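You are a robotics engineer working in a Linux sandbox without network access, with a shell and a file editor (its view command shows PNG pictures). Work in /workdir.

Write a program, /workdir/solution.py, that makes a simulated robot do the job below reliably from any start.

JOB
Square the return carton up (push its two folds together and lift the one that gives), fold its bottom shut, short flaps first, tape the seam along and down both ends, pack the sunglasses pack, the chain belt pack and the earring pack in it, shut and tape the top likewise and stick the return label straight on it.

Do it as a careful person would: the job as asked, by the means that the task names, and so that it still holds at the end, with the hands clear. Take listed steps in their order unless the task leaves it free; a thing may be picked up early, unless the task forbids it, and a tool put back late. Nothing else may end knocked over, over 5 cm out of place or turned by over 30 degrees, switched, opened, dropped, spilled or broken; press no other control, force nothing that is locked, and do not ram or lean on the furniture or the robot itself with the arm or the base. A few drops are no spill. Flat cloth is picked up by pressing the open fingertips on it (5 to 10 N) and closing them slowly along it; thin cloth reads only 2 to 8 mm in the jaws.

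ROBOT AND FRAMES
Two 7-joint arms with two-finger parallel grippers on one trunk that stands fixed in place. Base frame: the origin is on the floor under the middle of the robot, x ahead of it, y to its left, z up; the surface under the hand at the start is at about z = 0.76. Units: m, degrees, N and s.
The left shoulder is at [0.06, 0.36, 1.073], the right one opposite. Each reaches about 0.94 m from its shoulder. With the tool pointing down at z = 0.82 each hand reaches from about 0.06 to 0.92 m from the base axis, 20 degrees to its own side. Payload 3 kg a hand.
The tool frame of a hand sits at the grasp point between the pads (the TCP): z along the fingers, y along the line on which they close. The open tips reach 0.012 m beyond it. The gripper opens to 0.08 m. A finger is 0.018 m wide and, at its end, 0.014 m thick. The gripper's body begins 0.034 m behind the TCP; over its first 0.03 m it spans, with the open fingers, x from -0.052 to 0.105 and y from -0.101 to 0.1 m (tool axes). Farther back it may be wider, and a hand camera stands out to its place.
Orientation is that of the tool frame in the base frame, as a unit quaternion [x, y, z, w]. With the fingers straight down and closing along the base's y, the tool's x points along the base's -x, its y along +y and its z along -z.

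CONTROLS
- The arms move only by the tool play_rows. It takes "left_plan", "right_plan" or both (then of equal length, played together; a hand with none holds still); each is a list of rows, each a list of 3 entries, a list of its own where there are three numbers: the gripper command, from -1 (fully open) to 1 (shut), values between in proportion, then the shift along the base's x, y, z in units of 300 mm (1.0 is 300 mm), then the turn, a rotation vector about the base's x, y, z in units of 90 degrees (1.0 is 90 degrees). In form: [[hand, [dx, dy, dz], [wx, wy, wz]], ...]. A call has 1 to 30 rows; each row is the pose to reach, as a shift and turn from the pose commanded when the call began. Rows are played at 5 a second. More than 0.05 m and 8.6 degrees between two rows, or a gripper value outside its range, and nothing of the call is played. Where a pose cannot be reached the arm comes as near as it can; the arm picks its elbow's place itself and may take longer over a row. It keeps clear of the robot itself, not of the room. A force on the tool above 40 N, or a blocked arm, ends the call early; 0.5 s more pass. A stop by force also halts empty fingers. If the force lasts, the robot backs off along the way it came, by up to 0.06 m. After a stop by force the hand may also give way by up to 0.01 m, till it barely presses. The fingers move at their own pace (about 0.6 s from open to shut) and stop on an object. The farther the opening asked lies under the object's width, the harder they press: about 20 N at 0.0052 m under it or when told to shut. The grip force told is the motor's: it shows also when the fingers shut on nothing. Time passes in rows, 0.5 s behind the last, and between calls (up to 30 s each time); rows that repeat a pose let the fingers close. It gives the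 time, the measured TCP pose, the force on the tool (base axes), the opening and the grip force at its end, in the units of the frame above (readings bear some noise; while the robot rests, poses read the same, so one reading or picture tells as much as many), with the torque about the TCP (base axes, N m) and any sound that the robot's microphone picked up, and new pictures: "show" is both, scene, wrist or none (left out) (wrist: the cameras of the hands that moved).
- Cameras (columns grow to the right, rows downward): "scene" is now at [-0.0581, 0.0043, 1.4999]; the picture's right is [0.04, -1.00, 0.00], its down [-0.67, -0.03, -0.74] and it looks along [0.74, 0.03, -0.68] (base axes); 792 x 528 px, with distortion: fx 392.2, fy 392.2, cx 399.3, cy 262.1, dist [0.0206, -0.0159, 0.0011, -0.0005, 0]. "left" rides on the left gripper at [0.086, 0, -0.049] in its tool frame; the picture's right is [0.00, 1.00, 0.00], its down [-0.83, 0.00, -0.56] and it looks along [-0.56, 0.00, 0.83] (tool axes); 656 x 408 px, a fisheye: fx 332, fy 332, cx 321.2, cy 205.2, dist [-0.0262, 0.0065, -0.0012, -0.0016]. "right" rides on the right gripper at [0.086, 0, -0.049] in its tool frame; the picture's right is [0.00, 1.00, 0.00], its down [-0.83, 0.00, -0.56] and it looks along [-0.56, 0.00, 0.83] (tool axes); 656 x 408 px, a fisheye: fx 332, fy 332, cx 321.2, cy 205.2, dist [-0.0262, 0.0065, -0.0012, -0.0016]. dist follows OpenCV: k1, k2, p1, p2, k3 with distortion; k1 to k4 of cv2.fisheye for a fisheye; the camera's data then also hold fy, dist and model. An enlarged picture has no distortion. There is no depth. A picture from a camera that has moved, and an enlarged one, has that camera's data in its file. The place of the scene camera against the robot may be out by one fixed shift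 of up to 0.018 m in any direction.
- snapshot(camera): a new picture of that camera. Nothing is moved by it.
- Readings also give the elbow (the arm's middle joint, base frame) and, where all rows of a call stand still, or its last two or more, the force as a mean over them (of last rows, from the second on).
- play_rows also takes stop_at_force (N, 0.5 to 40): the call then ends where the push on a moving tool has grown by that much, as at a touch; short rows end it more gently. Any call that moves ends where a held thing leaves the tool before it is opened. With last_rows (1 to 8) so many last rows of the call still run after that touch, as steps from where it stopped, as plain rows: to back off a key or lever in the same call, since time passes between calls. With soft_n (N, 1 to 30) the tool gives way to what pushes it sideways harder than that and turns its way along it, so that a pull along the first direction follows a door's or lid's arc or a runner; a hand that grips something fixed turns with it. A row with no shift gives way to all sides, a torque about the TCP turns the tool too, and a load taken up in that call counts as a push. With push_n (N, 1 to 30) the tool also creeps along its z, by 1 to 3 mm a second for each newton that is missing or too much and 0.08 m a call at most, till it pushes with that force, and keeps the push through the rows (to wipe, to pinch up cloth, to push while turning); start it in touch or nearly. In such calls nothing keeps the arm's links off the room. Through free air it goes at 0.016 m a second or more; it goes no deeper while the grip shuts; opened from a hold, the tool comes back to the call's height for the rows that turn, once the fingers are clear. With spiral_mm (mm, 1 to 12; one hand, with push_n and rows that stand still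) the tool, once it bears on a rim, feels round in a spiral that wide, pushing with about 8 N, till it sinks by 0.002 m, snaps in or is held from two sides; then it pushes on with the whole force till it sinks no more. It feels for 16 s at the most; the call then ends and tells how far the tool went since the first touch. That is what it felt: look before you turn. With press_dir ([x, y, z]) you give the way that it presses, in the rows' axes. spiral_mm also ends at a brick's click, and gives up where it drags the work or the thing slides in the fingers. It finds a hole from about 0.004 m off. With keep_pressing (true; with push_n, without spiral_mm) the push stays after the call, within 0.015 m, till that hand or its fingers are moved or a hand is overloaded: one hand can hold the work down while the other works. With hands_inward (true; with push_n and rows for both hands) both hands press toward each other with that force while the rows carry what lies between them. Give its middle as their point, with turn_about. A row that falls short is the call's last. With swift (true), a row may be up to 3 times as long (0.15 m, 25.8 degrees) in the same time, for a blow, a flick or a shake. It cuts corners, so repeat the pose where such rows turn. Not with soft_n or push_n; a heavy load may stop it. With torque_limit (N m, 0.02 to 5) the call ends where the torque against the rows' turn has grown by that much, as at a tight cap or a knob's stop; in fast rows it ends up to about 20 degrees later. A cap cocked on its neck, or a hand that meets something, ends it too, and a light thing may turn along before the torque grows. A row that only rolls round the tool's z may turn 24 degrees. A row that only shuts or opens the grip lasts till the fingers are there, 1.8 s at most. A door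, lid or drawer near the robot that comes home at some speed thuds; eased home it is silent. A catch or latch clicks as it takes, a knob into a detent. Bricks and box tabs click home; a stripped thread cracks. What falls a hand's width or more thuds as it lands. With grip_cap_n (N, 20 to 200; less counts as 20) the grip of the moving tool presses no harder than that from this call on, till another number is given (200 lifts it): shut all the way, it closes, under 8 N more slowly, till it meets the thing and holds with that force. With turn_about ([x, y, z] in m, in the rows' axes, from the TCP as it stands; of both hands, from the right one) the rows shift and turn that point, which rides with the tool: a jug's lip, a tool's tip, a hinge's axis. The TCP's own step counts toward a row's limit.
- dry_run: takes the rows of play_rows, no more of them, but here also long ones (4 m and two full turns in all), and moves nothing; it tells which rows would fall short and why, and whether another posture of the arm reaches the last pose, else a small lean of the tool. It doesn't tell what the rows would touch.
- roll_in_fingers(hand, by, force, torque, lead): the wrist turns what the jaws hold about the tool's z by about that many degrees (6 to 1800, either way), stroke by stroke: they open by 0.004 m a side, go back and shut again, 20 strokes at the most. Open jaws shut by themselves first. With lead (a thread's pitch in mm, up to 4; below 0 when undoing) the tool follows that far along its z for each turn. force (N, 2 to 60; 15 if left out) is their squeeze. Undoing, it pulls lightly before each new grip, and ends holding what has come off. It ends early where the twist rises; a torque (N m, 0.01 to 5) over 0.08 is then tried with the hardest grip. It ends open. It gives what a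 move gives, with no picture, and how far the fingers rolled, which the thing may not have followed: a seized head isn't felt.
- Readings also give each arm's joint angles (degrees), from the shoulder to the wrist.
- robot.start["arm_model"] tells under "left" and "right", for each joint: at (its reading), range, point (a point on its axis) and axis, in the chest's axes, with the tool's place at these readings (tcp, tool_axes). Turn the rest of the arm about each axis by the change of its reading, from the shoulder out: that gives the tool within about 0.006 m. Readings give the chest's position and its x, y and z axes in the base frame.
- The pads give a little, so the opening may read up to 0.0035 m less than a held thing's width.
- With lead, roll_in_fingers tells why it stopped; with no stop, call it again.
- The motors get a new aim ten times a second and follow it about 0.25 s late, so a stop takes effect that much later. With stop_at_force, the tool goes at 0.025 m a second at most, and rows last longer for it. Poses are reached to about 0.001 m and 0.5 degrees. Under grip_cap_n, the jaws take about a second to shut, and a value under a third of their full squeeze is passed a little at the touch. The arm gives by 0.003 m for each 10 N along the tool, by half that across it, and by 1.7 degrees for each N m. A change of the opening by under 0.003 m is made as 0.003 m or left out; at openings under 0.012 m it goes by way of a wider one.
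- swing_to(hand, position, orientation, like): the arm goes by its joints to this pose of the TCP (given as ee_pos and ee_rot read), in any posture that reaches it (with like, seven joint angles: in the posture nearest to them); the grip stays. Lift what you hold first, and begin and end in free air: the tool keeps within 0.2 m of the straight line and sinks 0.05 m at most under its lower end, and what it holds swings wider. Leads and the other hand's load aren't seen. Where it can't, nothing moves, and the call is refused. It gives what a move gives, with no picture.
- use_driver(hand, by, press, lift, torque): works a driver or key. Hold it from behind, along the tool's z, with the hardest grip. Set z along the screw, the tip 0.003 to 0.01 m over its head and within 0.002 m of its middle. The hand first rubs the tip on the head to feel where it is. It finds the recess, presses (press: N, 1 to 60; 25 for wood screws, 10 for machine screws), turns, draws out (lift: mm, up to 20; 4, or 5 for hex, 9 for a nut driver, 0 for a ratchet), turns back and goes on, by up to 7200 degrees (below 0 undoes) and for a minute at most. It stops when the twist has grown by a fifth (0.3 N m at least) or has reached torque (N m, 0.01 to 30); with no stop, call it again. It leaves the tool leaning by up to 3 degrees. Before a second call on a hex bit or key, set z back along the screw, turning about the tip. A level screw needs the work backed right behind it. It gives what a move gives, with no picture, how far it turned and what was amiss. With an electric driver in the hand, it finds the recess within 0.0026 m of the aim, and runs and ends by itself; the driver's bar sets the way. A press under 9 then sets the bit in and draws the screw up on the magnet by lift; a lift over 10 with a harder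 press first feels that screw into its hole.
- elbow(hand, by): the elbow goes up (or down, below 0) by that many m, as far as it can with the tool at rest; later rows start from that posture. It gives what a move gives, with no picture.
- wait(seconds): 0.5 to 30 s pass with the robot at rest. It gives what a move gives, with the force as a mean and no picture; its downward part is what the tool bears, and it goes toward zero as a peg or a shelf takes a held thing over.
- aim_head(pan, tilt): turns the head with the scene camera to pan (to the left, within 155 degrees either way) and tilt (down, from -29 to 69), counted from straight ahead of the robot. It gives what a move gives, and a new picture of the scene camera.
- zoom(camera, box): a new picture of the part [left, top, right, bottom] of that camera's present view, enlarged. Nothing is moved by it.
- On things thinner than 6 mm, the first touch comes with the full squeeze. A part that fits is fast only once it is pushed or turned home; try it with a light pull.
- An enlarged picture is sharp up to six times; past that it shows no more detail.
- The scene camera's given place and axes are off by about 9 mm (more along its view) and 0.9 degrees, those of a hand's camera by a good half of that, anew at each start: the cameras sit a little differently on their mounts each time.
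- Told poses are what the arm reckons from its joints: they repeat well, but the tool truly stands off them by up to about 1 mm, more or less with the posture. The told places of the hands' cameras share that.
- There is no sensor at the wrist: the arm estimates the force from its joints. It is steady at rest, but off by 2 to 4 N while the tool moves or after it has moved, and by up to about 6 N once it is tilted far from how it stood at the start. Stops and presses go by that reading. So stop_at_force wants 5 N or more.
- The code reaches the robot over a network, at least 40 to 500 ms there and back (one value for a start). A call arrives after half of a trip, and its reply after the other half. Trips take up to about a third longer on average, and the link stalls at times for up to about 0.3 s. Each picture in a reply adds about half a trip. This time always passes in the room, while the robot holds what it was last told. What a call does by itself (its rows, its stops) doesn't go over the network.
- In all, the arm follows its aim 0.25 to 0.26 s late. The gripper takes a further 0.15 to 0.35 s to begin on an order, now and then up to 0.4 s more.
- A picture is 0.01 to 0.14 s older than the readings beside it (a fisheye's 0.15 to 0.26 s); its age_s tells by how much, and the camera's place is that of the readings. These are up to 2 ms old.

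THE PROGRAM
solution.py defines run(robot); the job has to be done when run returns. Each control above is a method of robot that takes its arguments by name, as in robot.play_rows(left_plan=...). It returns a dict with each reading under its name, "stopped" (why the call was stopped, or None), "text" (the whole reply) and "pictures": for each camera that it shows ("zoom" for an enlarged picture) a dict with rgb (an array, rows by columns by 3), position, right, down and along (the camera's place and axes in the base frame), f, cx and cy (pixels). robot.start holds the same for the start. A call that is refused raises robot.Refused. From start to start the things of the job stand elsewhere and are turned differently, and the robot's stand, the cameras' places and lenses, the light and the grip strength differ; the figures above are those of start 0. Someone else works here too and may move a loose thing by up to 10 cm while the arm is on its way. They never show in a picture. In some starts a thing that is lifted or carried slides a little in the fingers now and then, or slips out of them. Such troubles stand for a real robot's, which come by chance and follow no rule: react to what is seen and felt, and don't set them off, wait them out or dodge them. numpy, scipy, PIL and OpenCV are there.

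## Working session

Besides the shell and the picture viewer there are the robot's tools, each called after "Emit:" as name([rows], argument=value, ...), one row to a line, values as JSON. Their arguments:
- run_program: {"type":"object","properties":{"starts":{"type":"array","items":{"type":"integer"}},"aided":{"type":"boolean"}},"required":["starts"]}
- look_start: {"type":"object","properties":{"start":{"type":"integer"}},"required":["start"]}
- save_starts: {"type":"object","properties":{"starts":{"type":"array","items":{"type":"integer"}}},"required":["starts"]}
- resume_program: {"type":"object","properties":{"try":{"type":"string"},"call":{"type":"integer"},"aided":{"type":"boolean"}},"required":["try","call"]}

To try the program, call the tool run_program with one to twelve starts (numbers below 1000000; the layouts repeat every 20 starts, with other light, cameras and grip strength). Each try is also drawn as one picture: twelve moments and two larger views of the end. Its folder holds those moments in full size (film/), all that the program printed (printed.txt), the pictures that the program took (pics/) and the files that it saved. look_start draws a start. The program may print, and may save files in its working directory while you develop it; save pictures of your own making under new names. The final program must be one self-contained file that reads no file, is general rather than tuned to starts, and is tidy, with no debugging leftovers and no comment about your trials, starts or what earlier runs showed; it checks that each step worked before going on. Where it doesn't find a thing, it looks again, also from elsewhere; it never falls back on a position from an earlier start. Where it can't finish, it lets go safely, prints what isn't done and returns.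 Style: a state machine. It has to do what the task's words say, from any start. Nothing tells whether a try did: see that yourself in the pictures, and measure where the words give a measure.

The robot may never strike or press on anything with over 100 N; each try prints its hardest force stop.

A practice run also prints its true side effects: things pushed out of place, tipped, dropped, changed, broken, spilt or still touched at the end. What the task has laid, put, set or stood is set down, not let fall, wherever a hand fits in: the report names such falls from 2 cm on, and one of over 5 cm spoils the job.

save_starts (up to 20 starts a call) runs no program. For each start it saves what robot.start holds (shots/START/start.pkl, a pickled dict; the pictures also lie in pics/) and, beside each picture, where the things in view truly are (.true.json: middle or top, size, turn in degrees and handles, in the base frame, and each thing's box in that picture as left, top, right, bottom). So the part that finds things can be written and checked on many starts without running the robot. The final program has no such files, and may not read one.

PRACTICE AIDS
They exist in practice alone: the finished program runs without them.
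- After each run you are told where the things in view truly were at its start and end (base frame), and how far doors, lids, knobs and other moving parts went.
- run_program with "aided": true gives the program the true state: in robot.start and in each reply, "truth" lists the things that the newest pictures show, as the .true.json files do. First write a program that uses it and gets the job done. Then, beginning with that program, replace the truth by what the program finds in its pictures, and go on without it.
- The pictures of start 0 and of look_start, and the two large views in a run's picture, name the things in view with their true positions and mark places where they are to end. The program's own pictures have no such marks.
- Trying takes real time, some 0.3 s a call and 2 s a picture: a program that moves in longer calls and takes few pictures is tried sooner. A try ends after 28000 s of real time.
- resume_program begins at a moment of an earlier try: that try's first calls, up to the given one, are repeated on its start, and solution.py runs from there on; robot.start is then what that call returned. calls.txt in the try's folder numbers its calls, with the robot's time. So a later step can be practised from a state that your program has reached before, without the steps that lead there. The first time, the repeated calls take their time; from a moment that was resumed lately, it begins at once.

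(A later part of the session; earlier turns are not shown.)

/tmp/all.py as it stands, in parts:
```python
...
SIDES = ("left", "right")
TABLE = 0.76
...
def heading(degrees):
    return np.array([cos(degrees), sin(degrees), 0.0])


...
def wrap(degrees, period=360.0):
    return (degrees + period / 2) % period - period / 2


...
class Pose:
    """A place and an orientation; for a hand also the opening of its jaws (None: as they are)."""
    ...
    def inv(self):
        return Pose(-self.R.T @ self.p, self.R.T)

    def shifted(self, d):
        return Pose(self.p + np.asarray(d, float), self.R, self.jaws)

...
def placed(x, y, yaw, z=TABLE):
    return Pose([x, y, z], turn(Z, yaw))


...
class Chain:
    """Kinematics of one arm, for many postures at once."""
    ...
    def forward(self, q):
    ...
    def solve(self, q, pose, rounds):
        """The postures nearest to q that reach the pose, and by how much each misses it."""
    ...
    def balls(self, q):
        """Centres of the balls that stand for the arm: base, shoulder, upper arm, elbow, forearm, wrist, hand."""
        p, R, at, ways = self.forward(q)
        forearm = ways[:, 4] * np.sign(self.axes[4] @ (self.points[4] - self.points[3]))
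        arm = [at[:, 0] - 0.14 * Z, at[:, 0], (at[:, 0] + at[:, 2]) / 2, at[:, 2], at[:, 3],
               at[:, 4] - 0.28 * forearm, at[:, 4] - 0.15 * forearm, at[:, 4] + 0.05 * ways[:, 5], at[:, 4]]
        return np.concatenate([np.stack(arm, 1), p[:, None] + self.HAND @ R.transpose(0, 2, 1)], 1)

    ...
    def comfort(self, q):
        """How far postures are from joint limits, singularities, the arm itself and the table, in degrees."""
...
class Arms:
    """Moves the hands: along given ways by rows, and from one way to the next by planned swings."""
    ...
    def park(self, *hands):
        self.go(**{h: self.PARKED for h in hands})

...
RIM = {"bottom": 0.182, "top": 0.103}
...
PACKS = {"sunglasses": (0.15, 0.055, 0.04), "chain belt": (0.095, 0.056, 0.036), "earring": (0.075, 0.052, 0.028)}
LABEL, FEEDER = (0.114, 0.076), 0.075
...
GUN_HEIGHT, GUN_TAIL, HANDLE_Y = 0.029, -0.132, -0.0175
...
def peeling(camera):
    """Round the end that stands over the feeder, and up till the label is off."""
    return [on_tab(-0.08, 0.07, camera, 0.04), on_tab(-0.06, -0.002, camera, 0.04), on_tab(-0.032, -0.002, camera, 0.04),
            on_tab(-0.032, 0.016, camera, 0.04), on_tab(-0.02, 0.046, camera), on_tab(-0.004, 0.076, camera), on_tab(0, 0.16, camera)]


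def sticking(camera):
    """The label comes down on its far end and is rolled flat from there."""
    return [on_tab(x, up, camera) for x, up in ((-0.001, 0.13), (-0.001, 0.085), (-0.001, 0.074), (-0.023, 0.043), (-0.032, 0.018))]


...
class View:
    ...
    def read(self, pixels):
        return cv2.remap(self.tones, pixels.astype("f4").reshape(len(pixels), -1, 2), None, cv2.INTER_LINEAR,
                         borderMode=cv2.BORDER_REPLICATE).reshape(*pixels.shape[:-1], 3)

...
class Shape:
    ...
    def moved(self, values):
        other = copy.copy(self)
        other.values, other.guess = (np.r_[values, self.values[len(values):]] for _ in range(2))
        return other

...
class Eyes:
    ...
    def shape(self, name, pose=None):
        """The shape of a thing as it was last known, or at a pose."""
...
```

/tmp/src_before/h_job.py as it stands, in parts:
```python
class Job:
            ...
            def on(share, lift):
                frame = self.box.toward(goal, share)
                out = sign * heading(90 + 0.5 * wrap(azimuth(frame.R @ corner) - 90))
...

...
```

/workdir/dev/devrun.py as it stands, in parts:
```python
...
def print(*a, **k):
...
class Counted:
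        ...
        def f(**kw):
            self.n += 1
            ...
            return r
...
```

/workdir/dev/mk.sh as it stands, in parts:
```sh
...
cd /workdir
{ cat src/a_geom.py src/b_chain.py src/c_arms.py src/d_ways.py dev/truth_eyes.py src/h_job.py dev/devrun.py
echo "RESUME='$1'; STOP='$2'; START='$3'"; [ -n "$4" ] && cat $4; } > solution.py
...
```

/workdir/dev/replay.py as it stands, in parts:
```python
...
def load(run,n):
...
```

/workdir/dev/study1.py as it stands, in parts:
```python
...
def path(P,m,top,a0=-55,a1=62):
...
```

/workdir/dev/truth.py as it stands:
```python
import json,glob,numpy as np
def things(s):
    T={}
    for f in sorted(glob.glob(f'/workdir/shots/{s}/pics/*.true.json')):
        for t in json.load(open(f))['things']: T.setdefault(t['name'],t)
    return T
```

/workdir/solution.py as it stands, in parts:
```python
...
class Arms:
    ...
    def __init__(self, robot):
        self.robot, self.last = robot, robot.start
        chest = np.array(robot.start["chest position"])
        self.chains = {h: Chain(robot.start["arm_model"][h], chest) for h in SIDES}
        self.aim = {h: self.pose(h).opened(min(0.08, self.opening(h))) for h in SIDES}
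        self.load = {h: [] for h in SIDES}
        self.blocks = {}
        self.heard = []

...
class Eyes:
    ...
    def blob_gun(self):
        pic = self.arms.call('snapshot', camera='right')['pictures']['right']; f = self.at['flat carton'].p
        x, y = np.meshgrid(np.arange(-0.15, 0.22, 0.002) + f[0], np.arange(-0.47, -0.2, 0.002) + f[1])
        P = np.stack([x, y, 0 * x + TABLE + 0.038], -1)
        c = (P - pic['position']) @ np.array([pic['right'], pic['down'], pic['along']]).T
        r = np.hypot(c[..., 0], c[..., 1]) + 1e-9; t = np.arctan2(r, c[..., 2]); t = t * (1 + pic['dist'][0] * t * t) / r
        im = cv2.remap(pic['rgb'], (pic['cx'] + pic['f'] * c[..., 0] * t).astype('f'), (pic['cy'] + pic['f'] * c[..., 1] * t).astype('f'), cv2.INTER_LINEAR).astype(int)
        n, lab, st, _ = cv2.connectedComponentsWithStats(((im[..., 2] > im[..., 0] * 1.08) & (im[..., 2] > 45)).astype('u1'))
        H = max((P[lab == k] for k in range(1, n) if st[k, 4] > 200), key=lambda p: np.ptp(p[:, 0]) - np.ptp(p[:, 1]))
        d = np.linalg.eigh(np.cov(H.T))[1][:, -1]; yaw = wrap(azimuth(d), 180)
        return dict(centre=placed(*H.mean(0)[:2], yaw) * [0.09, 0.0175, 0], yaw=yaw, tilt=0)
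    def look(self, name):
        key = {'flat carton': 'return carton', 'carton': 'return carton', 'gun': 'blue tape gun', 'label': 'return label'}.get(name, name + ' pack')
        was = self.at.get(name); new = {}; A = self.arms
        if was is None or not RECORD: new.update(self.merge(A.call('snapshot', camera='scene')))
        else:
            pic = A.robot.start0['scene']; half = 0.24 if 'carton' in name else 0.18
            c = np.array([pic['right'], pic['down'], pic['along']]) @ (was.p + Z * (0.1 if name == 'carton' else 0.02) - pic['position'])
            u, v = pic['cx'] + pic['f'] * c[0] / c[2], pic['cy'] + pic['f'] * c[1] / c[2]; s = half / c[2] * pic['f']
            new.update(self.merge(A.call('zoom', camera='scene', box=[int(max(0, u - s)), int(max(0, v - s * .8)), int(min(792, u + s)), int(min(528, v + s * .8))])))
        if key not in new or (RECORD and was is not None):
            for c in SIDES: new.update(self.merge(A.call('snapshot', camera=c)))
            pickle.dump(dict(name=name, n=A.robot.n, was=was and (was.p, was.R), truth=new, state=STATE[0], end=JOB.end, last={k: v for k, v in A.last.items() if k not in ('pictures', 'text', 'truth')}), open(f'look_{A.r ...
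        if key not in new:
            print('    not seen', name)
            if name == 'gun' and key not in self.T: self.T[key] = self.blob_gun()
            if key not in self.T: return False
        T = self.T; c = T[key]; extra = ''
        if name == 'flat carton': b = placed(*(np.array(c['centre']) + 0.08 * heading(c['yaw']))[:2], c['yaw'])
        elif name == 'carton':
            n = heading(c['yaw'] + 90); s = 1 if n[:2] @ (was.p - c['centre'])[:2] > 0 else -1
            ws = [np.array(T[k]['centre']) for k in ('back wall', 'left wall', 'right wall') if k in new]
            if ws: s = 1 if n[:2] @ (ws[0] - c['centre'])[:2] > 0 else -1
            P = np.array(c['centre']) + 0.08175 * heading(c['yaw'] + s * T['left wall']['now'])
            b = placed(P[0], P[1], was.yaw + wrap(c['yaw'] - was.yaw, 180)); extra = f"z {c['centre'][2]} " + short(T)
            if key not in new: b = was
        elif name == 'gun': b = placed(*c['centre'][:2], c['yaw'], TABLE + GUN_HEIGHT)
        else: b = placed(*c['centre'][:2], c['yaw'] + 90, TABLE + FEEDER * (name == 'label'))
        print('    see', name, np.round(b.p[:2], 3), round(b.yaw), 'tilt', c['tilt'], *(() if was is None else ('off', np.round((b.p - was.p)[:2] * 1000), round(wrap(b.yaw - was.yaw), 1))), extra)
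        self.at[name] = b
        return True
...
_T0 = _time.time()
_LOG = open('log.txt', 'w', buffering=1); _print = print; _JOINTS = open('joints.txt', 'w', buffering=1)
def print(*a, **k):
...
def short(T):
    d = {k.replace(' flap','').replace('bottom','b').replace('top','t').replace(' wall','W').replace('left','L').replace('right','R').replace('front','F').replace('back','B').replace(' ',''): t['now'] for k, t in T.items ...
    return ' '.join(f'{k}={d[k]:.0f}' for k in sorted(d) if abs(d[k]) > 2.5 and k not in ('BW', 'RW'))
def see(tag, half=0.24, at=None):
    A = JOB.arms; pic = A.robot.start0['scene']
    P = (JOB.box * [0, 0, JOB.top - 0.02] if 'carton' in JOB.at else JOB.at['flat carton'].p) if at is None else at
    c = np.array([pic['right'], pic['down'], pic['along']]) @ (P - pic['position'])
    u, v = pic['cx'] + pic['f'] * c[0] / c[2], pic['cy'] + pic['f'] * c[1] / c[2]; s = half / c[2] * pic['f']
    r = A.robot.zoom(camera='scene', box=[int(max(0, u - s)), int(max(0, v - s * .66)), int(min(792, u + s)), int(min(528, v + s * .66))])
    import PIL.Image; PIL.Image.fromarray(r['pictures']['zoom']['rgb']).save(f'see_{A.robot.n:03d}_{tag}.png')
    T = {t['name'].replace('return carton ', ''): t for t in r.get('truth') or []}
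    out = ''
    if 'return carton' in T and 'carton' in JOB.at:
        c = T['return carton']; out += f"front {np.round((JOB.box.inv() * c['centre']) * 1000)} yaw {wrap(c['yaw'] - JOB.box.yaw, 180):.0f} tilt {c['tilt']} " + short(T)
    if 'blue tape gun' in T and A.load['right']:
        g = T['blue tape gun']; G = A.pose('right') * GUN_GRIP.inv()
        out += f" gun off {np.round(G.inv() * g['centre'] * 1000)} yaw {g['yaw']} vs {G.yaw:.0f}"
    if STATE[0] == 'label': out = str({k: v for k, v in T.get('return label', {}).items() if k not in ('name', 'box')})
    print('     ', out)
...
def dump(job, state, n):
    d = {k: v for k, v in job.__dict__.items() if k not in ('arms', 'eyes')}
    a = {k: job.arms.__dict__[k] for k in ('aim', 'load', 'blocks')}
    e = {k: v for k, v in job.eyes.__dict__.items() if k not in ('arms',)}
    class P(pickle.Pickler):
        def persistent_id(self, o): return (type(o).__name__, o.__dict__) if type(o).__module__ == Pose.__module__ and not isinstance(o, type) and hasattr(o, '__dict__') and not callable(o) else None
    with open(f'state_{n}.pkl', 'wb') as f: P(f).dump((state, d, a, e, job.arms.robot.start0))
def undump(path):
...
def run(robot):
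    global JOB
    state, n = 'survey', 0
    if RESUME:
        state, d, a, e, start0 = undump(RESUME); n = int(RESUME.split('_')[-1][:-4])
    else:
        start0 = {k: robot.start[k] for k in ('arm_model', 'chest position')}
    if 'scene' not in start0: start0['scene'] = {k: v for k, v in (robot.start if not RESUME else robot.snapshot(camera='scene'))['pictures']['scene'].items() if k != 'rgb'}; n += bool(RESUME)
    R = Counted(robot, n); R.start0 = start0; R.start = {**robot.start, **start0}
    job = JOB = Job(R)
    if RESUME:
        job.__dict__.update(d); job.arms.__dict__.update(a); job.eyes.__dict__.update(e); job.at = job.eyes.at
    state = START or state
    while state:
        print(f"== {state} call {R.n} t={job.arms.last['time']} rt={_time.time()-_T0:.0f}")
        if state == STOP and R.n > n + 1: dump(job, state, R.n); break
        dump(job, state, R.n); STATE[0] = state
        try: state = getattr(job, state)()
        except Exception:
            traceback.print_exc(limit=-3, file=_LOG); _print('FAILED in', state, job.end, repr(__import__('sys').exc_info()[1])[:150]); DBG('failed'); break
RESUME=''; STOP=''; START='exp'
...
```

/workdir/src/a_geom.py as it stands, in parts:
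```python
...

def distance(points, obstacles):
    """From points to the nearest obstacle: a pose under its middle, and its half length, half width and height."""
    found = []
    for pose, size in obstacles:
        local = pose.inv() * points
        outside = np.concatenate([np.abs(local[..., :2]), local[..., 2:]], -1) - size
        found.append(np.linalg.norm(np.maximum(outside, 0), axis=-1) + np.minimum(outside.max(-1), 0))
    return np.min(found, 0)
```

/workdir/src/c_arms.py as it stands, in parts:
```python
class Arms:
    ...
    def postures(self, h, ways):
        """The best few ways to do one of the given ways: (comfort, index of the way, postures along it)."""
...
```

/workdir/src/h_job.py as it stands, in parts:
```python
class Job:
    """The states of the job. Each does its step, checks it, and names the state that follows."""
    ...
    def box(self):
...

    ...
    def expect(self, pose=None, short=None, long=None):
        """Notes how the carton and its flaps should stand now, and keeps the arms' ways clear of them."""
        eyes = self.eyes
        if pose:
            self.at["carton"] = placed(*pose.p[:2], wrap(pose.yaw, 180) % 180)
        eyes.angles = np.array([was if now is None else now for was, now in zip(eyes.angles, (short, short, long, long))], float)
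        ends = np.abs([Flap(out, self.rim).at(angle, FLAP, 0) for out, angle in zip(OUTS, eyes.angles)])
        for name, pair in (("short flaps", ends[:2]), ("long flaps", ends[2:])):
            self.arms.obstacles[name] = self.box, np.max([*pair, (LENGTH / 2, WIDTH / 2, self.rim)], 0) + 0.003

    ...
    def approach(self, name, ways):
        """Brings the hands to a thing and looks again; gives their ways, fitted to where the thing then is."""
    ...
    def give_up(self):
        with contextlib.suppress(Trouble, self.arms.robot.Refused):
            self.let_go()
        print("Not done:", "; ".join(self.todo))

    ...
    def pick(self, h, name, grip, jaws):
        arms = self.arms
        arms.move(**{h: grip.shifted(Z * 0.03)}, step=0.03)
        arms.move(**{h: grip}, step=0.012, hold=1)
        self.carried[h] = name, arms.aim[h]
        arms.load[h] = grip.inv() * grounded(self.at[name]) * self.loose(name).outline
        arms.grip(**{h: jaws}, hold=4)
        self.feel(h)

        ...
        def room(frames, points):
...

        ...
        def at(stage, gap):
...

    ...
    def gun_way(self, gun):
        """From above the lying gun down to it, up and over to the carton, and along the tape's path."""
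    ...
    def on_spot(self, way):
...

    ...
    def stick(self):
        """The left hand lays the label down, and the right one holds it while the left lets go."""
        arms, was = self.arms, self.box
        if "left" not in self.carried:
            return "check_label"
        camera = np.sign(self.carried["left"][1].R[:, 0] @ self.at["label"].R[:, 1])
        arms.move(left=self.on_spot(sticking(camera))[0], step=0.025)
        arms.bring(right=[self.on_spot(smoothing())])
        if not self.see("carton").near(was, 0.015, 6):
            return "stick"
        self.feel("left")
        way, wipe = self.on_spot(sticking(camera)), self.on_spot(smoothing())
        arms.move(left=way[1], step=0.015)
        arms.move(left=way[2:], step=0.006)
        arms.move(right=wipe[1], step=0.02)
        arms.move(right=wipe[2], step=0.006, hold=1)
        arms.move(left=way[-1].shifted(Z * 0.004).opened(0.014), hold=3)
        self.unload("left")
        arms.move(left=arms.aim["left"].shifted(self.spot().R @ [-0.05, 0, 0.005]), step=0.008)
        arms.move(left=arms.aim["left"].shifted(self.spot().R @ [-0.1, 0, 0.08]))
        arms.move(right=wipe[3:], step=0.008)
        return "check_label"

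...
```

```bash
cd /workdir; python3 - <<'EOF'
def sub(f,a,b):
    s=open(f).read(); assert s.count(a)==1,(f,a,s.count(a)); open(f,'w').write(s.replace(a,b))
sub('src/h_job.py','wrap(pose.yaw, 180) % 180','pose.yaw % 180')
sub('src/h_job.py','''        arms = self.arms
        arms.park("right")
        way = self.approach("label", lambda: {"left": [[*(self.at["label"] * pose for pose in peeling(camera)), *self.on_spot(sticking(camera))]
                                                       for camera in (1, -1)]})["left"]
''','''        arms = self.arms
        if self.carried:
            return "stick"
        arms.park("right")
        way = self.approach("label", lambda: {
            "left": [[self.at["label"] * pose for pose in peeling(camera)] + self.on_spot(sticking(camera)) for camera in (1, -1)]})["left"]
''')
sub('src/h_job.py','if "left" not in self.carried:','if not self.carried:')
EOF
cat > dev/fake.py <<'EOF'
"""kinematic dry run of the whole job on a layout"""
import sys,pickle,os,time
sys.path.insert(0,'/workdir/dev')
from truth import things
os.chdir('/tmp')
exec(compile(''.join(open('/workdir/src/'+f).read() for f in sorted(os.listdir('/workdir/src'))),'/tmp/all.py','exec'))
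LOW=int(os.environ.get('LOW',12))
class Fake:
    class Refused(Exception): pass
    def __init__(s,n):
        s.start=pickle.load(open(f'/workdir/shots/{n}/start.pkl','rb')); s.r=dict(s.start); s.r['text']=''
        s.C={h:Chain(s.start['arm_model'][h],np.array([0,0,1.073])) for h in SIDES}
        s.q={h:np.radians(s.start[h+'_joint angles']) for h in SIDES}; s.t=0; s.low=(99,''); s.n=0; s.cmd={}
        s.out()
        for h in SIDES: s.cmd[h]=s.pose(h)
        s.start={**s.start,**s.r}
    def pose(s,h):
        p,R=s.C[h].forward(s.q[h][None])[:2]; return Pose(p[0],R[0])
    def out(s):
        s.r=dict(s.r); s.n+=1
        for h in SIDES:
            P=s.pose(h); s.r[h+'_ee_pos']=P.p; s.r[h+'_ee_rot']=Rot.from_matrix(P.R).as_quat(); s.r[h+'_joint angles']=np.degrees(s.q[h]); s.r[h+'_gripper_force']=20
        s.r['time']=s.t
        return s.r
    def check(s):
        for h in SIDES:
            c=s.C[h].comfort(s.q[h][None])[0]; s.low=min(s.low,(c.min(),h[0]+'J64stb'[c.argmin()]))
        b=[s.C[h].balls(s.q[h][None]) for h in SIDES]
        s.low=min(s.low,(500*s.C['left'].room(*b,slice(2,None),slice(2,None))[0]-5,'arms'))
    def wait(s,seconds): return s.out()
    def play_rows(s,left_plan=None,right_plan=None,**k):
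        plans={h:p for h,p in zip(SIDES,(left_plan,right_plan)) if p}; c0=dict(s.cmd)
        for i in range(len(next(iter(plans.values())))):
            for h,p in plans.items():
                s.cmd[h]=Pose(c0[h].p+0.3*np.array(p[i][1]),Rot.from_rotvec(np.array(p[i][2])*math.pi/2).as_matrix()@c0[h].R)
                s.q[h]=s.C[h].solve(s.q[h][None],s.cmd[h],3)[0][0]
            s.check(); s.t+=0.2
        s.t+=0.9
        return s.out()
    def swing_to(s,hand,position,orientation,like):
        s.t+=1.5+np.abs(np.radians(like)-s.q[hand]).max()/0.9
        s.q[hand]=np.radians(like); s.cmd[hand]=s.pose(hand); return s.out()
class Sh:
    def __init__(s,pose): s.pose=pose
class Eyes:
    def __init__(s,arms): s.T=things(N%20); s.at={}; s.sizes=dict(PACKS); s.rim=RIM['bottom']; s.skew=0; s.angles=np.zeros(4); s.strips=0; s.rng=np.random.default_rng(N); s.moved=set(); s.arms=arms
    def glance(s,*h): return []
    def take(s,*a): return []
    def calibrate(s,v): pass
    def accept(s,name,shape): s.at[name]=shape.pose
    def look(s,name,flaps=()):
        if N>=20 and name not in s.moved and s.rng.random()<.3:
            s.moved.add(name); s.at[name]=s.at[name].shifted(heading(s.rng.uniform(0,360))*s.rng.uniform(.03,float(os.environ.get('MOVE',.06))))
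        return 1
    def locate(s,*a): return 1
    def nearby(s,*a): return (s.rim<.15,None)
    def in_hand(s): s.strips+=1; return True
    def taped(s,spots,v): return np.array([1]*5+[s.strips%2==0]*2,bool)
    def inside(s,name,v): return JOB.slot
    def paper(s,*a): return np.zeros(3)
    def anywhere(s,name,*a):
        if name=='flat carton': c=s.T['return carton']; b=placed(*(np.array(c['centre'])+0.08*heading(c['yaw']))[:2],c['yaw'])
        elif name=='gun': g=s.T.get('blue tape gun') or dict(centre=s.at['flat carton'].p+[0.06,-0.31,0],yaw=12); b=placed(*g['centre'][:2],g['yaw'],TABLE+GUN_HEIGHT)
        elif name=='label': p=s.T['return label']; b=placed(*p['centre'][:2],p['yaw']+90,TABLE+FEEDER)
        else: p=s.T[name+' pack']; b=placed(*p['centre'][:2],p['yaw']+90)
        return 1,Sh(b)
_route=Arms.route; _unload=Job.unload
def unload(self,h):
    if 'carton' in self.at: self.slot=int(round((self.box.inv()*self.arms.aim[h].p)[0]/.07))
    _unload(self,h)
Job.unload=unload
def one(n):
    global N,JOB; N=n; R=Fake(n%20); job=JOB=Job(R); state='survey'; o=[]; misses=[]; seq=[]
    def route(self,h,posture):
        r=_route(self,h,posture); misses.append(r[0]); return r
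    Arms.route=route; t0=time.time()
    while state and len(seq)<80:
        R.low=(99,''); s0=state; misses.clear(); seq.append(state)
        try: state=getattr(job,state)()
        except Trouble as e:
            import traceback; o.append(f'{s0}.{job.end[0]} FAIL {e} '+'>'.join(f'{f.name}:{f.lineno}' for f in traceback.extract_tb(e.__traceback__)[1:4]))
            if sum('FAIL' in k for k in o)>1: break
            job.interrupted,state=job.interrupted if state=='review' else state,'review'
        if R.low[0]<LOW or min(misses,default=0)<-0.01: o.append(f'{s0}.{job.end[0]} '+(f'{R.low[0]:.0f}{R.low[1]}' if R.low[0]<LOW else '')+(f' m{min(misses)*100:.0f}' if min(misses,default=0)<-0.01 else ''))
    if os.environ.get('SAY'): o.append(' '.join(seq))
    if os.environ.get('ONLY'): o=[k for k in o if 'FAIL' in k or k.startswith(tuple(os.environ['ONLY'].split()))]
    return f'{n:2d} t={R.t:.0f} n={R.n} s={len(seq)} cpu={time.time()-t0:.0f} '+' | '.join(o)
if __name__=='__main__':
    import multiprocessing as mp
    with mp.Pool(2) as p:
        for l in p.imap(one,[int(a) for a in sys.argv[1:]] or range(20)): print(l,flush=True)
EOF
cat src/*.py > /tmp/all.py; export OMP_NUM_THREADS=1; SAY=1 timeout 500 python3 dev/fake.py 13 0
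```

```text
13 t=961 n=375 s=44 cpu=20 fold_long.b 6arms | run_gun.b 7r6 | run_gun.b 7r6 | fold_long.t 6arms | run_gun.t 12r6 | run_gun.t 12r6 | stick.t 1arms | survey make_room make_room square check_square fold_short fold_long fold_long align hold_shut run_gun check_gun check_tape turn_round hold_shut run_gun check_gun check_tape flip check_flip spread spread spread pack pack pack pack pack fold_short fold_long fold_long align hold_shut run_gun check_gun check_tape turn_round hold_shut run_gun check_gun check_tape peel stick check_label
 0 t=939 n=365 s=44 cpu=19 fold_long.b 6arms | fold_long.t 6arms | stick.t 1arms | survey make_room make_room square check_square fold_short fold_long fold_long align hold_shut run_gun check_gun check_tape turn_round hold_shut run_gun check_gun check_tape flip check_flip spread spread spread pack pack pack pack pack fold_short fold_long fold_long align hold_shut run_gun check_gun check_tape turn_round hold_shut run_gun check_gun check_tape peel stick check_label
```

```bash
cd /workdir; cp dev/devrun.py dev/devrun_old.py; cat > dev/devrun.py <<'EOF'


import pickle, time as _time, traceback
_T0 = _time.time()
_LOG = open('log.txt', 'w', buffering=1); _print = print; _JOINTS = open('joints.txt', 'w', buffering=1)
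def print(*a, **k):
    k.pop('file', None); _print(*a, file=_LOG, **k)
    if str(a[0]).startswith(('Trouble', 'Not done')): _print(*(str(x)[:110] for x in a))
TRUTH, NEW, HOOK = {}, {}, {}
def short(T):
    d = {k.replace(' flap','').replace('bottom','b').replace('top','t').replace(' wall','W').replace('left','L').replace('right','R').replace('front','F').replace('back','B').replace(' ',''): t['now'] for k, t in T.items() if 'now' in t}
    return ' '.join(f'{k}={d[k]:.0f}' for k in sorted(d) if abs(d[k]) > 2.5 and k not in ('BW', 'RW') and (k == 'LW' or k[1] == JOB.end[0]))
def versus(name, pose):
    key = {'flat carton': 'return carton', 'carton': 'return carton', 'gun': 'blue tape gun', 'label': 'return label'}.get(name, name + ' pack')
    if key not in NEW: return ''
    c = NEW[key]; P = np.array(c['centre']); yaw = c['yaw'] + 90 * (name in PACKS or name == 'label'); extra = f" tilt {c['tilt']}" * bool(c['tilt'] and name != 'carton')
    if name == 'flat carton': P = P + 0.08 * heading(yaw)
    if name == 'carton':
        s = 1 if heading(yaw + 90) @ (pose.p - P) > 0 else -1
        P = P + 0.08175 * heading(yaw + s * TRUTH.get('left wall', {'now': 90})['now']); extra = ' ' + short(NEW)
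    return f"err {np.round((pose.p - P)[:2] * 1000, 1)} {wrap(pose.yaw - yaw, 180):.1f}{extra}"
class Counted:
    def __init__(self, robot, n): self.r, self.n, self.start, self.Refused = robot, n, robot.start, robot.Refused
    def __getattr__(self, k):
        def f(**kw):
            self.n += 1
            try: r = getattr(self.r, k)(**kw)
            except self.Refused as e: self.n -= 1; print('   refused', k, str(e)[:80]); raise
            if k in ('play_rows', 'swing_to'): NEW.clear()
            new = {t['name'].replace('return carton ', ''): t for t in r.get('truth') or []}
            if k in ('zoom', 'snapshot'): NEW.update(new); TRUTH.update(new)
            if 'time' in r: _print(self.n, k, r['time'], *(f"| {h[0]} {np.round(r[h + '_ee_pos'], 3)} F{r[h + '_ft_force']} o{r[h + '_opening'] * 1000:.1f}/{r[h + '_gripper_force']:.0f} q{r[h + '_joint angles']}" for h in SIDES), r.get('heard') or '', file=_JOINTS)
            if r.get('stopped'): print('   ! stopped', self.n, k, str(r['stopped'])[:150])
            if k in ('zoom', 'snapshot'): pickle.dump(({a: b for a, b in {**JOB.arms.last, **r}.items() if a not in ('pictures', 'text')}, {c: {a: b for a, b in p.items() if a != 'rgb'} for c, p in r['pictures'].items()}), open(f'shot_{self.n:03d}.pkl', 'wb'))
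            return r
        return f
def spy(cls, name, say):
    old = getattr(cls, name)
    def new(self, *a, **k):
        was = dict(JOB.at); t = _time.process_time(); r = old(self, *a, **k)
        print(f'    {JOB.arms.robot.n} {name}', say(self, r, was, *a), *[f'cpu {_time.process_time() - t:.0f}'] * (_time.process_time() - t > 5)); return r
    setattr(cls, name, new)
_nearby = Eyes.nearby
def nearby(self, name, views):
    self.seen = _nearby(self, name, views); return self.seen
Eyes.nearby = nearby
def say_locate(E, r, was, name, *a):
    m, s = E.__dict__.pop('seen'); p = s.pose
    return (f"{name} {m:.2f}{'' if r else ' NO'} {np.round(p.p[:2], 3)} {p.yaw:.0f} off {np.round((p.p - was[name].p)[:2] * 1000)} {wrap(p.yaw - was[name].yaw):.0f} "
            + (f'{np.round(s.values[3:]).astype(int)} ' if name == 'carton' else '') + versus(name, p))
spy(Eyes, 'locate', say_locate)
spy(Eyes, 'anywhere', lambda E, r, was, name, *a: f"{name} {r[0]:.2f} {np.round(r[1].pose.p, 3)} {r[1].pose.yaw:.0f} {versus(name, r[1].pose)}")
spy(Eyes, 'calibrate', lambda E, r, was, *a: ' '.join(f'{n[:4]} {versus(n, p)}' for n, p in E.at.items()))
for _n in ('in_hand', 'taped', 'inside', 'paper', 'recover'): spy(Eyes, _n, lambda E, r, was, *a: f"{np.round(r * 1, 4) if r is not None else r} {E.__dict__.pop('said', '')}")
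_best = best
def best(*a):
    r = _best(*a); JOB.eyes.said = f'{r[0]:.2f} {np.round(r[1].values[:3], 3)}'; return r
def dump(job, state, n):
    d = {k: v for k, v in job.__dict__.items() if k not in ('arms', 'eyes')}
    a = {k: job.arms.__dict__[k] for k in ('aim', 'load', 'obstacles')}
    e = {k: v for k, v in job.eyes.__dict__.items() if k not in ('arms', 'scene', 'seen')}
    class P(pickle.Pickler):
        def persistent_id(self, o): return ('Pose', o.__dict__) if isinstance(o, Pose) else None
    with open(f'state_{n}.pkl', 'wb') as f: P(f).dump((state, d, a, e, job.arms.robot.start0))
def undump(path):
    class U(pickle.Unpickler):
        def persistent_load(self, pid):
            o = object.__new__(Pose); o.__dict__.update(pid[1]); return o
    return U(open(path, 'rb')).load()
STATES = 'survey review give_up make_room square check_square align turn_round flip check_flip fold_short fold_long spread hold_shut run_gun check_gun fetch_gun check_tape pack peel stick smooth check_label'.split()
def logged(state):
    old = getattr(Job, state)
    def new(job):
        R = job.arms.robot
        if FIRST: return FIRST.pop()
        print(f"== {state} call {R.n} t={job.arms.last['time']} rt={_time.time() - _T0:.0f}"); dump(job, state, R.n)
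        if state in STOP.split() and R.n > R.n0: return None
        try: return HOOK.get(state, old)(job)
        except (Trouble, R.Refused) as e: print('   at', '>'.join(f'{f.name}:{f.lineno}' for f in traceback.extract_tb(e.__traceback__)[1:5])); raise
        except Exception as e: traceback.print_exc(limit=-4, file=_LOG); _print('FAILED in', state, repr(e)[:150])
    setattr(Job, state, new)
for _n in STATES: logged(_n)
_run, _init, FIRST = run, Job.__init__, []
def run(robot):
    n, saved = 0, None
    if RESUME:
        state, *saved, start0 = undump(RESUME); n = int(RESUME.split('_')[-1][:-4]); FIRST.append(START or state)
    else:
        scene = robot.start['pictures']['scene']
        start0 = {**{k: robot.start[k] for k in ('arm_model', 'chest position')}, 'pictures': {'scene': {**scene, 'rgb': np.zeros((*scene['rgb'].shape[:2], 0))}}}
    R = Counted(robot, n); R.n0 = n; R.start0 = start0; R.start = {**robot.start, **start0}
    def init(job, robot):
        global JOB
        JOB = job; _init(job, robot)
        if saved:
            job.__dict__.update(saved[0]); job.arms.__dict__.update(saved[1]); job.eyes.__dict__.update(saved[2]); job.at = job.eyes.at
    Job.__init__ = init
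    _run(R)
    print('== END', JOB.todo, f"call {R.n} t={JOB.arms.last['time']} rt={_time.time() - _T0:.0f}")
EOF
cat > dev/mk.sh <<'EOF'
#!/bin/bash
# mk.sh RESUME_PKL STOP [START] [extra.py]
cd /workdir
{ cat src/*.py dev/devrun.py
echo "RESUME='$1'; STOP='$2'; START='$3'"; [ -n "$4" ] && cat $4; } > solution.py
python3 -m py_compile solution.py
EOF
cat > dev/log.sh <<'EOF'
#!/bin/bash
cut -c1-${2:-170} /workdir/runs/$1/log.txt
EOF
dev/mk.sh "" "fold_short"; head -3 runs/053_start13/calls.txt | cut -c1-200; export OMP_NUM_THREADS=1; (LOW=5 timeout 900 python3 dev/fake.py > /tmp/fake.txt 2>&1 &)
```

```text
1 2.1 s swing_to
2 4.0 s swing_to
3 4.4 s snapshot
```

Emit:
run_program(starts=[21], aided=true)

```text
start 21: the program ran to its end; ended at 137 s after 50 calls; force stops 0; side effects: none; picture: runs/057_start21/film.png
truly, at the start (base frame, m): return carton middle [0.624, -0.085, 0.762], turned -96.0 degrees; sunglasses pack middle [0.677, 0.113, 0.78], turned -74.0 degrees; return carton inside top [0.58, -0.081, 0.843], turned -96.0 degrees; chain belt pack middle [0.511, 0.087, 0.778], turned -94.0 degrees; earring pack middle [0.581, 0.265, 0.774], turned -17.0 degrees; return label middle [0.696, 0.246, 0.835], turned -89.0 degrees; return carton back bottom flap middle [0.518, -0.235, 0.771], turned to 0.0 degrees (shut 90.0, open 0.0); return carton front bottom flap middle [0.534, -0.076, 0.762], turned to 0.0 degrees (shut 90.0, open 0.0); return carton back wall middle [0.609, -0.244, 0.771], turned to 178.0 degrees (shut 90.0, open 0.0); return carton left bottom flap middle [0.54, -0.046, 0.768], turned to 0.0 degrees (shut 90.0, open 0.0); return carton right bottom flap middle [0.519, -0.266, 0.765], turned to -0.0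 degrees (shut 90.0, open 0.0); return carton left wall middle [0.627, -0.055, 0.768], turned to 2.0 degrees (shut 90.0, open 0.0); return carton back top flap middle [0.7, -0.253, 0.771], turned to 0.0 degrees (shut 90.0, open 0.0); return carton front top flap middle [0.715, -0.094, 0.762], turned to 0.0 degrees (shut 90.0, open 0.0); return carton left top flap middle [0.714, -0.063, 0.768], turned to 0.0 degrees (shut 90.0, open 0.0); label feeder middle [0.722, 0.247, 0.797], turned -89.0 degrees
truly, at the end (base frame, m): return carton middle [0.497, -0.087, 0.891], turned -113.0 degrees; sunglasses pack middle [0.677, 0.113, 0.78], turned -74.0 degrees; chain belt pack middle [0.511, 0.087, 0.778], turned -94.0 degrees; earring pack middle [0.581, 0.265, 0.774], turned -17.0 degrees; return label middle [0.696, 0.246, 0.835], turned -89.0 degrees; return carton left bottom flap middle [0.615, -0.019, 0.979], turned to 0.0 degrees (shut 90.0, open 0.0); return carton back bottom flap middle [0.646, -0.157, 0.983], turned to 0.0 degrees (shut 90.0, open 0.0); return carton right bottom flap middle [0.527, -0.225, 0.979], turned to -0.0 degrees (shut 90.0, open 0.0); return carton front bottom flap middle [0.497, -0.088, 0.983], turned to 0.2 degrees (shut 90.0, open 0.0); return carton left wall middle [0.615, -0.019, 0.891], turned to 88.0 degrees (shut 90.0, open 0.0); return carton back wall middle [0.646, -0.157, 0.891], turned to 92.0 degrees (shut 90.0, open 0.0); return carton right wall middle [0.528, -0.225, 0.891], turned to 88.0 degrees (shut 90.0, open 0.0); return carton left top flap middle [0.615, -0.019, 0.804], turned to 0.0 degrees (shut 90.0, open 0.0); return carton back top flap middle [0.646, -0.157, 0.8], turned to 0.0 degrees (shut 90.0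, open 0.0); return carton right top flap middle [0.527, -0.225, 0.804], turned to -0.0 degrees (shut 90.0, open 0.0); return carton front top flap middle [0.497, -0.087, 0.8], turned to -0.1 degrees (shut 90.0, open 0.0)
truly, parts that move: return carton back bottom flap turns from 90 (shut) to 0 (open) degrees: 0 at the start, 0 to 0 on the way, 0 at the end; return carton front bottom flap turns from 90 (shut) to 0 (open) degrees: 0 at the start, 0 to 0.2 on the way, 0.2 at the end; return carton back wall turns from 90 (shut) to 0 (open) degrees: 178 at the start, 91 to 178 on the way, 92 at the end; return carton left bottom flap turns from 90 (shut) to 0 (open) degrees: 0 at the start, 0 to 0 on the way, 0 at the end; return carton right bottom flap turns from 90 (shut) to 0 (open) degrees: -0 at the start, -0 to -0 on the way, -0 at the end; return carton left wall turns from 90 (shut) to 0 (open) degrees: 2 at the start, 2 to 89 on the way, 88 at the end; return carton back top flap turns from 90 (shut) to 0 (open) degrees: 0 at the start, 0 to 0 on the way, 0 at the end; return carton front top flap turns from 90 (shut) to 0 (open) degrees: 0 at the start, -0.1 to 0 on the way, -0.1 at the end
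```

```bash
cd /workdir; dev/log.sh 057_start21 220; tail -3 runs/057_start21/calls.txt; ls runs/057_start21/pics | head -30 | tr '\n' ' '; cat /tmp/fake.txt
```

```text
== survey call 0 t=0.0 rt=0
    4 anywhere flat carton 0.44 [ 0.61  -0.153  0.76 ] -97 err [-5.7 11.1] -0.7 cpu 6
    15 anywhere flat carton 0.45 [ 0.615 -0.162  0.76 ] -96 err [-0.8  2.5] 0.2 cpu 17
    15 calibrate flat err [ 1.2 -0.7] 0.4
    15 anywhere label 0.63 [0.697 0.246 0.835] 1 err [0.9 0.1] 0.1 cpu 7
    15 anywhere gun 0.51 [ 0.65  -0.523  0.789] 16 err [-0.5  0.3] -0.2 cpu 10
    15 anywhere sunglasses 0.61 [0.677 0.114 0.76 ] 16 err [-0.5  0.8] 0.5 cpu 8
    15 anywhere chain belt 0.64 [0.511 0.088 0.76 ] -4 err [-0.1  0.8] -0.0 cpu 7
    15 anywhere earring 0.67 [0.581 0.265 0.76 ] 73 err [-0.   0.1] -0.5 cpu 8
    15 calibrate flat err [ 1.1 -0.5] 0.3 labe err [ 0.9 -0.7] 0.0 gun err [-0.6  0. ] -0.4 sung err [-0.4 -0.1] 0.4 chai err [0.1 0.2] -0.1 earr err [ 0.2 -0.6] -0.5
== make_room call 15 t=31.8 rt=103
    21 locate flat carton 0.53 [ 0.617 -0.164] -96 off [0. 1.] 0 err [1.5 0.1] 0.5
    28 locate flat carton 0.46 [ 0.588 -0.204] -110 off [1. 1.] 0 err [ 0.6 -0.7] 0.3
== make_room call 28 t=82.8 rt=163
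== square call 28 t=82.8 rt=164
    40 locate flat carton 0.56 [ 0.588 -0.204] -110 off [-0.  0.] -0 err [ 0.2 -0.6] 0.2
== check_square call 47 t=135.5 rt=248
    50 locate carton 0.59 [ 0.571 -0.123] 67 off [-18.  -7.] -7 [ 2  0  0  1 -2] err [ 0.3 -1. ] -0.1 LW=88
== fold_short call 50 t=135.5 rt=256
== END ['fold the bottom shut', 'tape the bottom', 'pack the sunglasses', 'pack the chain belt', 'pack the earring', 'fold the top shut', 'tape the top', 'stick the label on'] call 50 t=135.5 rt=256
48 135.9 s zoom
49 136.4 s snapshot
50 137.1 s snapshot
000_left.json 000_left.png 000_right.json 000_right.png 000_scene.json 000_scene.png 003_left.json 003_left.png 005_right.json 005_right.png 006_zoom.json 006_zoom.png 012_left.json 012_left.png 013_right.json 013_right.png 019_left.json 019_left.png 020_right.json 020_right.png 026_zoom.json 026_zoom.png 027_left.json 027_left.png 028_right.json 028_right.png 034_zoom.json 034_zoom.png 036_left.json 036_left.png  0 t=939 n=365 s=44 cpu=19 stick.t 1arms
 1 t=1007 n=398 s=46 cpu=20 run_gun.b 3r6 | run_gun.b 3r6 | run_gun.t -18rb | stick.t 1arms
 2 t=960 n=373 s=44 cpu=19 run_gun.b -16rb | stick.t 1arms
 3 t=941 n=563 s=80 cpu=60 
 4 t=917 n=359 s=42 cpu=22 stick.t 1arms
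 5 t=1009 n=398 s=45 cpu=21 run_gun.b 4r6 | run_gun.b 3r6 | run_gun.t -32r6 | run_gun.t -32r6 | stick.t 1arms
 6 t=942 n=372 s=43 cpu=39 stick.t 1arms
 7 t=955 n=373 s=43 cpu=41 stick.t 1arms
 8 t=971 n=383 s=44 cpu=35 hold_shut.b 3l6 | hold_shut.b 5lb | run_gun.b 1lJ | stick.t 1arms
 9 t=979 n=386 s=45 cpu=34 stick.t 1arms
10 t=938 n=365 s=44 cpu=22 stick.t 1arms
11 t=951 n=376 s=44 cpu=22 stick.t 1arms
12 t=964 n=374 s=45 cpu=23 run_gun.b 0rb | run_gun.b 0rb | stick.t 1arms
13 t=961 n=375 s=44 cpu=23 stick.t 1arms
14 t=973 n=380 s=45 cpu=23 stick.t 1arms
15 t=961 n=379 s=44 cpu=23 run_gun.b 5r6 | run_gun.b -15rb | stick.t 1arms
16 t=949 n=372 s=43 cpu=22 stick.t 1arms
17 t=975 n=386 s=45 cpu=24 spread.t 4arms | stick.t 1arms
18 t=943 n=370 s=43 cpu=22 stick.t 1arms
19 t=945 n=374 s=45 cpu=22 stick.t 1arms
```

```bash
cd /workdir; cat > /tmp/t1.py <<'EOF'
import sys; sys.path.insert(0,'/workdir/dev')
import fake; from fake import *
old=Fake.play_rows; on=[0]
def pr(s,**k):
    s.low=(99,''); r=old(s,**k)
    if on[0] and 'right_plan' in k: print('   ',np.degrees(s.q['right']).round().astype(int),round(s.low[0]),s.low[1])
    return r
Fake.play_rows=pr
rg=Job.run_gun; cnt=[0]
def run_gun(self):
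    cnt[0]+=1; on[0]=cnt[0]==int(sys.argv[2])
    if on[0]:
        for f in self.arms.postures('right',[self.gun_way(self.at['gun'])])[:6]: print(round(f[0]),round(f[1]),np.degrees(f[3][0]).round().astype(int),np.degrees(f[3][-1]).round().astype(int))
    r=rg(self); on[0]=0; return r
Job.run_gun=run_gun
print(one(int(sys.argv[1])))
EOF
export OMP_NUM_THREADS=1; (LOW=-99 python3 /tmp/t1.py 5 3 > /tmp/o1.txt &) ; LOW=-99 python3 /tmp/t1.py 2 1; sleep 3; cat /tmp/o1.txt; SAY=1 timeout 200 python3 dev/fake.py 3 | cut -c1-500; grep -n "right" runs/053_start13/calls.txt | head -2;  sed -n 118,150p runs/053_start13/joints.txt | cut -d']' -f2- | awk '!s[$0]++' | head -20
```

```text
0 6 [ 21  27 -37 120  70  27  99] [ 26  -6 -29 124  90  41 -63]
-1 5 [ 27  30 -44 119  74  30  98] [ 38  -7 -40 124  89  39 -63]
-1 4 [  9  24 -24 120  63  22 103] [  6  -5 -10 124  91  43 -63]
-2 5 [ 30  31 -48 119  76  32  97] [ 44  -8 -46 124  88  38 -63]
-2 4 [ 31  32 -49 119  77  32  97] [ 47  -8 -48 124  88  38 -63]
-5 2 [ 36  36 -55 119  81  37  96] [ 64 -13 -63 124  84  33 -63]
    [ 22  27 -38 119  70  27  99] 19 r6
    [ 15  38 -30 115  86  25  86] 17 r6
    [ 13  42 -28 112  91  25  82] 17 r6
    [ 13  42 -28 112  91  25  82] 17 r6
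    [ 17  17 -32 120 112  25   6] 10 r6
    [  9  26 -36 110 102  74 -69] 19 r6
    [ 11  29 -33 116 108  73 -78] 23 lb
    [ 13  27 -32 118 109  71 -79] 23 lb
    [ 14  20 -33 118 105  68 -74] 23 lb
    [ 29  -2 -28 127  99  27 -93] 19 r6
    [  36   -6  -19  130  115   14 -102] 6 r6
    [ 28  -6 -31 124  90  40 -63] 10 r6
    [ 19  16 -38 120 113  46 -32] 23 lb
    [ 22  28 -39 119  71  27  99] 11 r6
    [ 16  39 -30 114  88  25  85] 17 r6
    [ 14  42 -29 113  91  25  82] 17 r6
    [ 14  42 -29 113  91  25  82] 17 r6
    [ 22  27 -39 120  70  27 100] 17 r6
 2 t=960 n=373 s=44 cpu=20 
-2 8 [ 41  17 -56 138  80  23  89] [ 68 -28 -66 138  88  23 -80]
-2 8 [ 43  18 -58 138  81  23  89] [ 70 -31 -68 138  87  20 -79]
-3 7 [ 33  14 -48 138  77  19  90] [ 53 -18 -55 138  94  33 -79]
-5 5 [ 25  12 -39 138  74  17  92] [ 37 -13 -41 139  97  38 -79]
-6 4 [ 18  11 -32 139  73  15  93] [ 27 -12 -31 139  98  41 -78]
-7 4 [ 53  25 -69 137  86  31  88] [ 111   20 -123  140  107   62  -74]
    [ 41  17 -56 138  80  23  89] 12 l6
    [ 32  33 -46 132 104  29  72] 12 l6
    [ 30  38 -44 130 109  31  68] 12 l6
    [ 30  38 -44 130 109  31  68] 12 l6
    [ 42  12 -58 136 124  31  -8] 10 r6
    [ 25  37 -56 121 113  90 -78] 12 l6
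    [ 25  41 -51 126 119  90 -85] 12 l6
    [ 28  39 -51 128 119  88 -86] 12 l6
    [ 32  31 -55 130 115  84 -83] 12 l6
    [  61  -10  -60  139  113   25 -115] 12 l6
    [  61  -13  -46  141  140   17 -134] 9 r6
    [ 61 -23 -62 138  91  28 -80] 11 r6
    [  94  -22 -111  131  113   28  -56] 12 l6
    [ 115  -30 -128  114  154  -23   -8] -31 r6
    [ 127  -36 -143  115  145  -12    0] -29 r6
    [ 131  -38 -146  115  143   -9    3] -19 r6
    [ 131  -38 -146  116  141   -9    5] -17 r6
    [ 111  -32 -122  115  144  -24    1] -32 r6
 5 t=1009 n=398 s=45 cpu=20 
 3 t=941 n=563 s=80 cpu=57 survey make_room make_room make_room make_room make_room make_room make_room make_room make_room make_room make_room make_room make_room make_room make_room make_room make_room make_room make_room make_room make_room make_room make_room make_room make_room make_room make_room make_room make_room make_room make_room make_room make_room make_room make_room make_room make_room make_room make_room make_room make_room make_room make_room make_room make_room make_room make_r
 [-4.9, -12.8, -17.3, 149.6, 33.1, 23.0, 115.3]
 [0.0, 8.9, -18.8, 139.5, 66.4, 18.7, 87.0]
 [-0.2, 8.8, -18.6, 139.5, 67.7, 18.6, 85.6]
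121 zoom None None None
122 snapshot None None None
123 snapshot None None None
 [-4.2, 23.7, -13.7, 131.9, 91.7, 19.0, 62.9]
 [-4.9, 28.2, -12.9, 129.5, 97.1, 19.3, 57.8]
 [-4.9, 28.2, -12.8, 129.5, 97.3, 19.3, 57.5]
 [-2.3, 4.6, -13.8, 133.0, 109.1, 24.0, -2.4]
 [-7.5, 18.9, -16.3, 115.1, 96.4, 67.5, -72.3]
129 zoom None None None
130 snapshot None None None
131 snapshot None None None
 [-6.0, 21.6, -13.6, 120.8, 103.1, 65.8, -81.6]
 [-4.9, 19.7, -12.9, 123.2, 104.6, 63.6, -83.6]
 [-4.4, 13.6, -13.1, 123.8, 101.1, 61.3, -78.1]
 [6.0, -6.7, -3.9, 131.7, 100.4, 27.7, -93.0]
 [12.2, -10.5, 5.2, 134.5, 116.9, 16.3, -100.1]
 [4.6, -10.1, -7.6, 129.2, 91.1, 41.8, -63.8]
```

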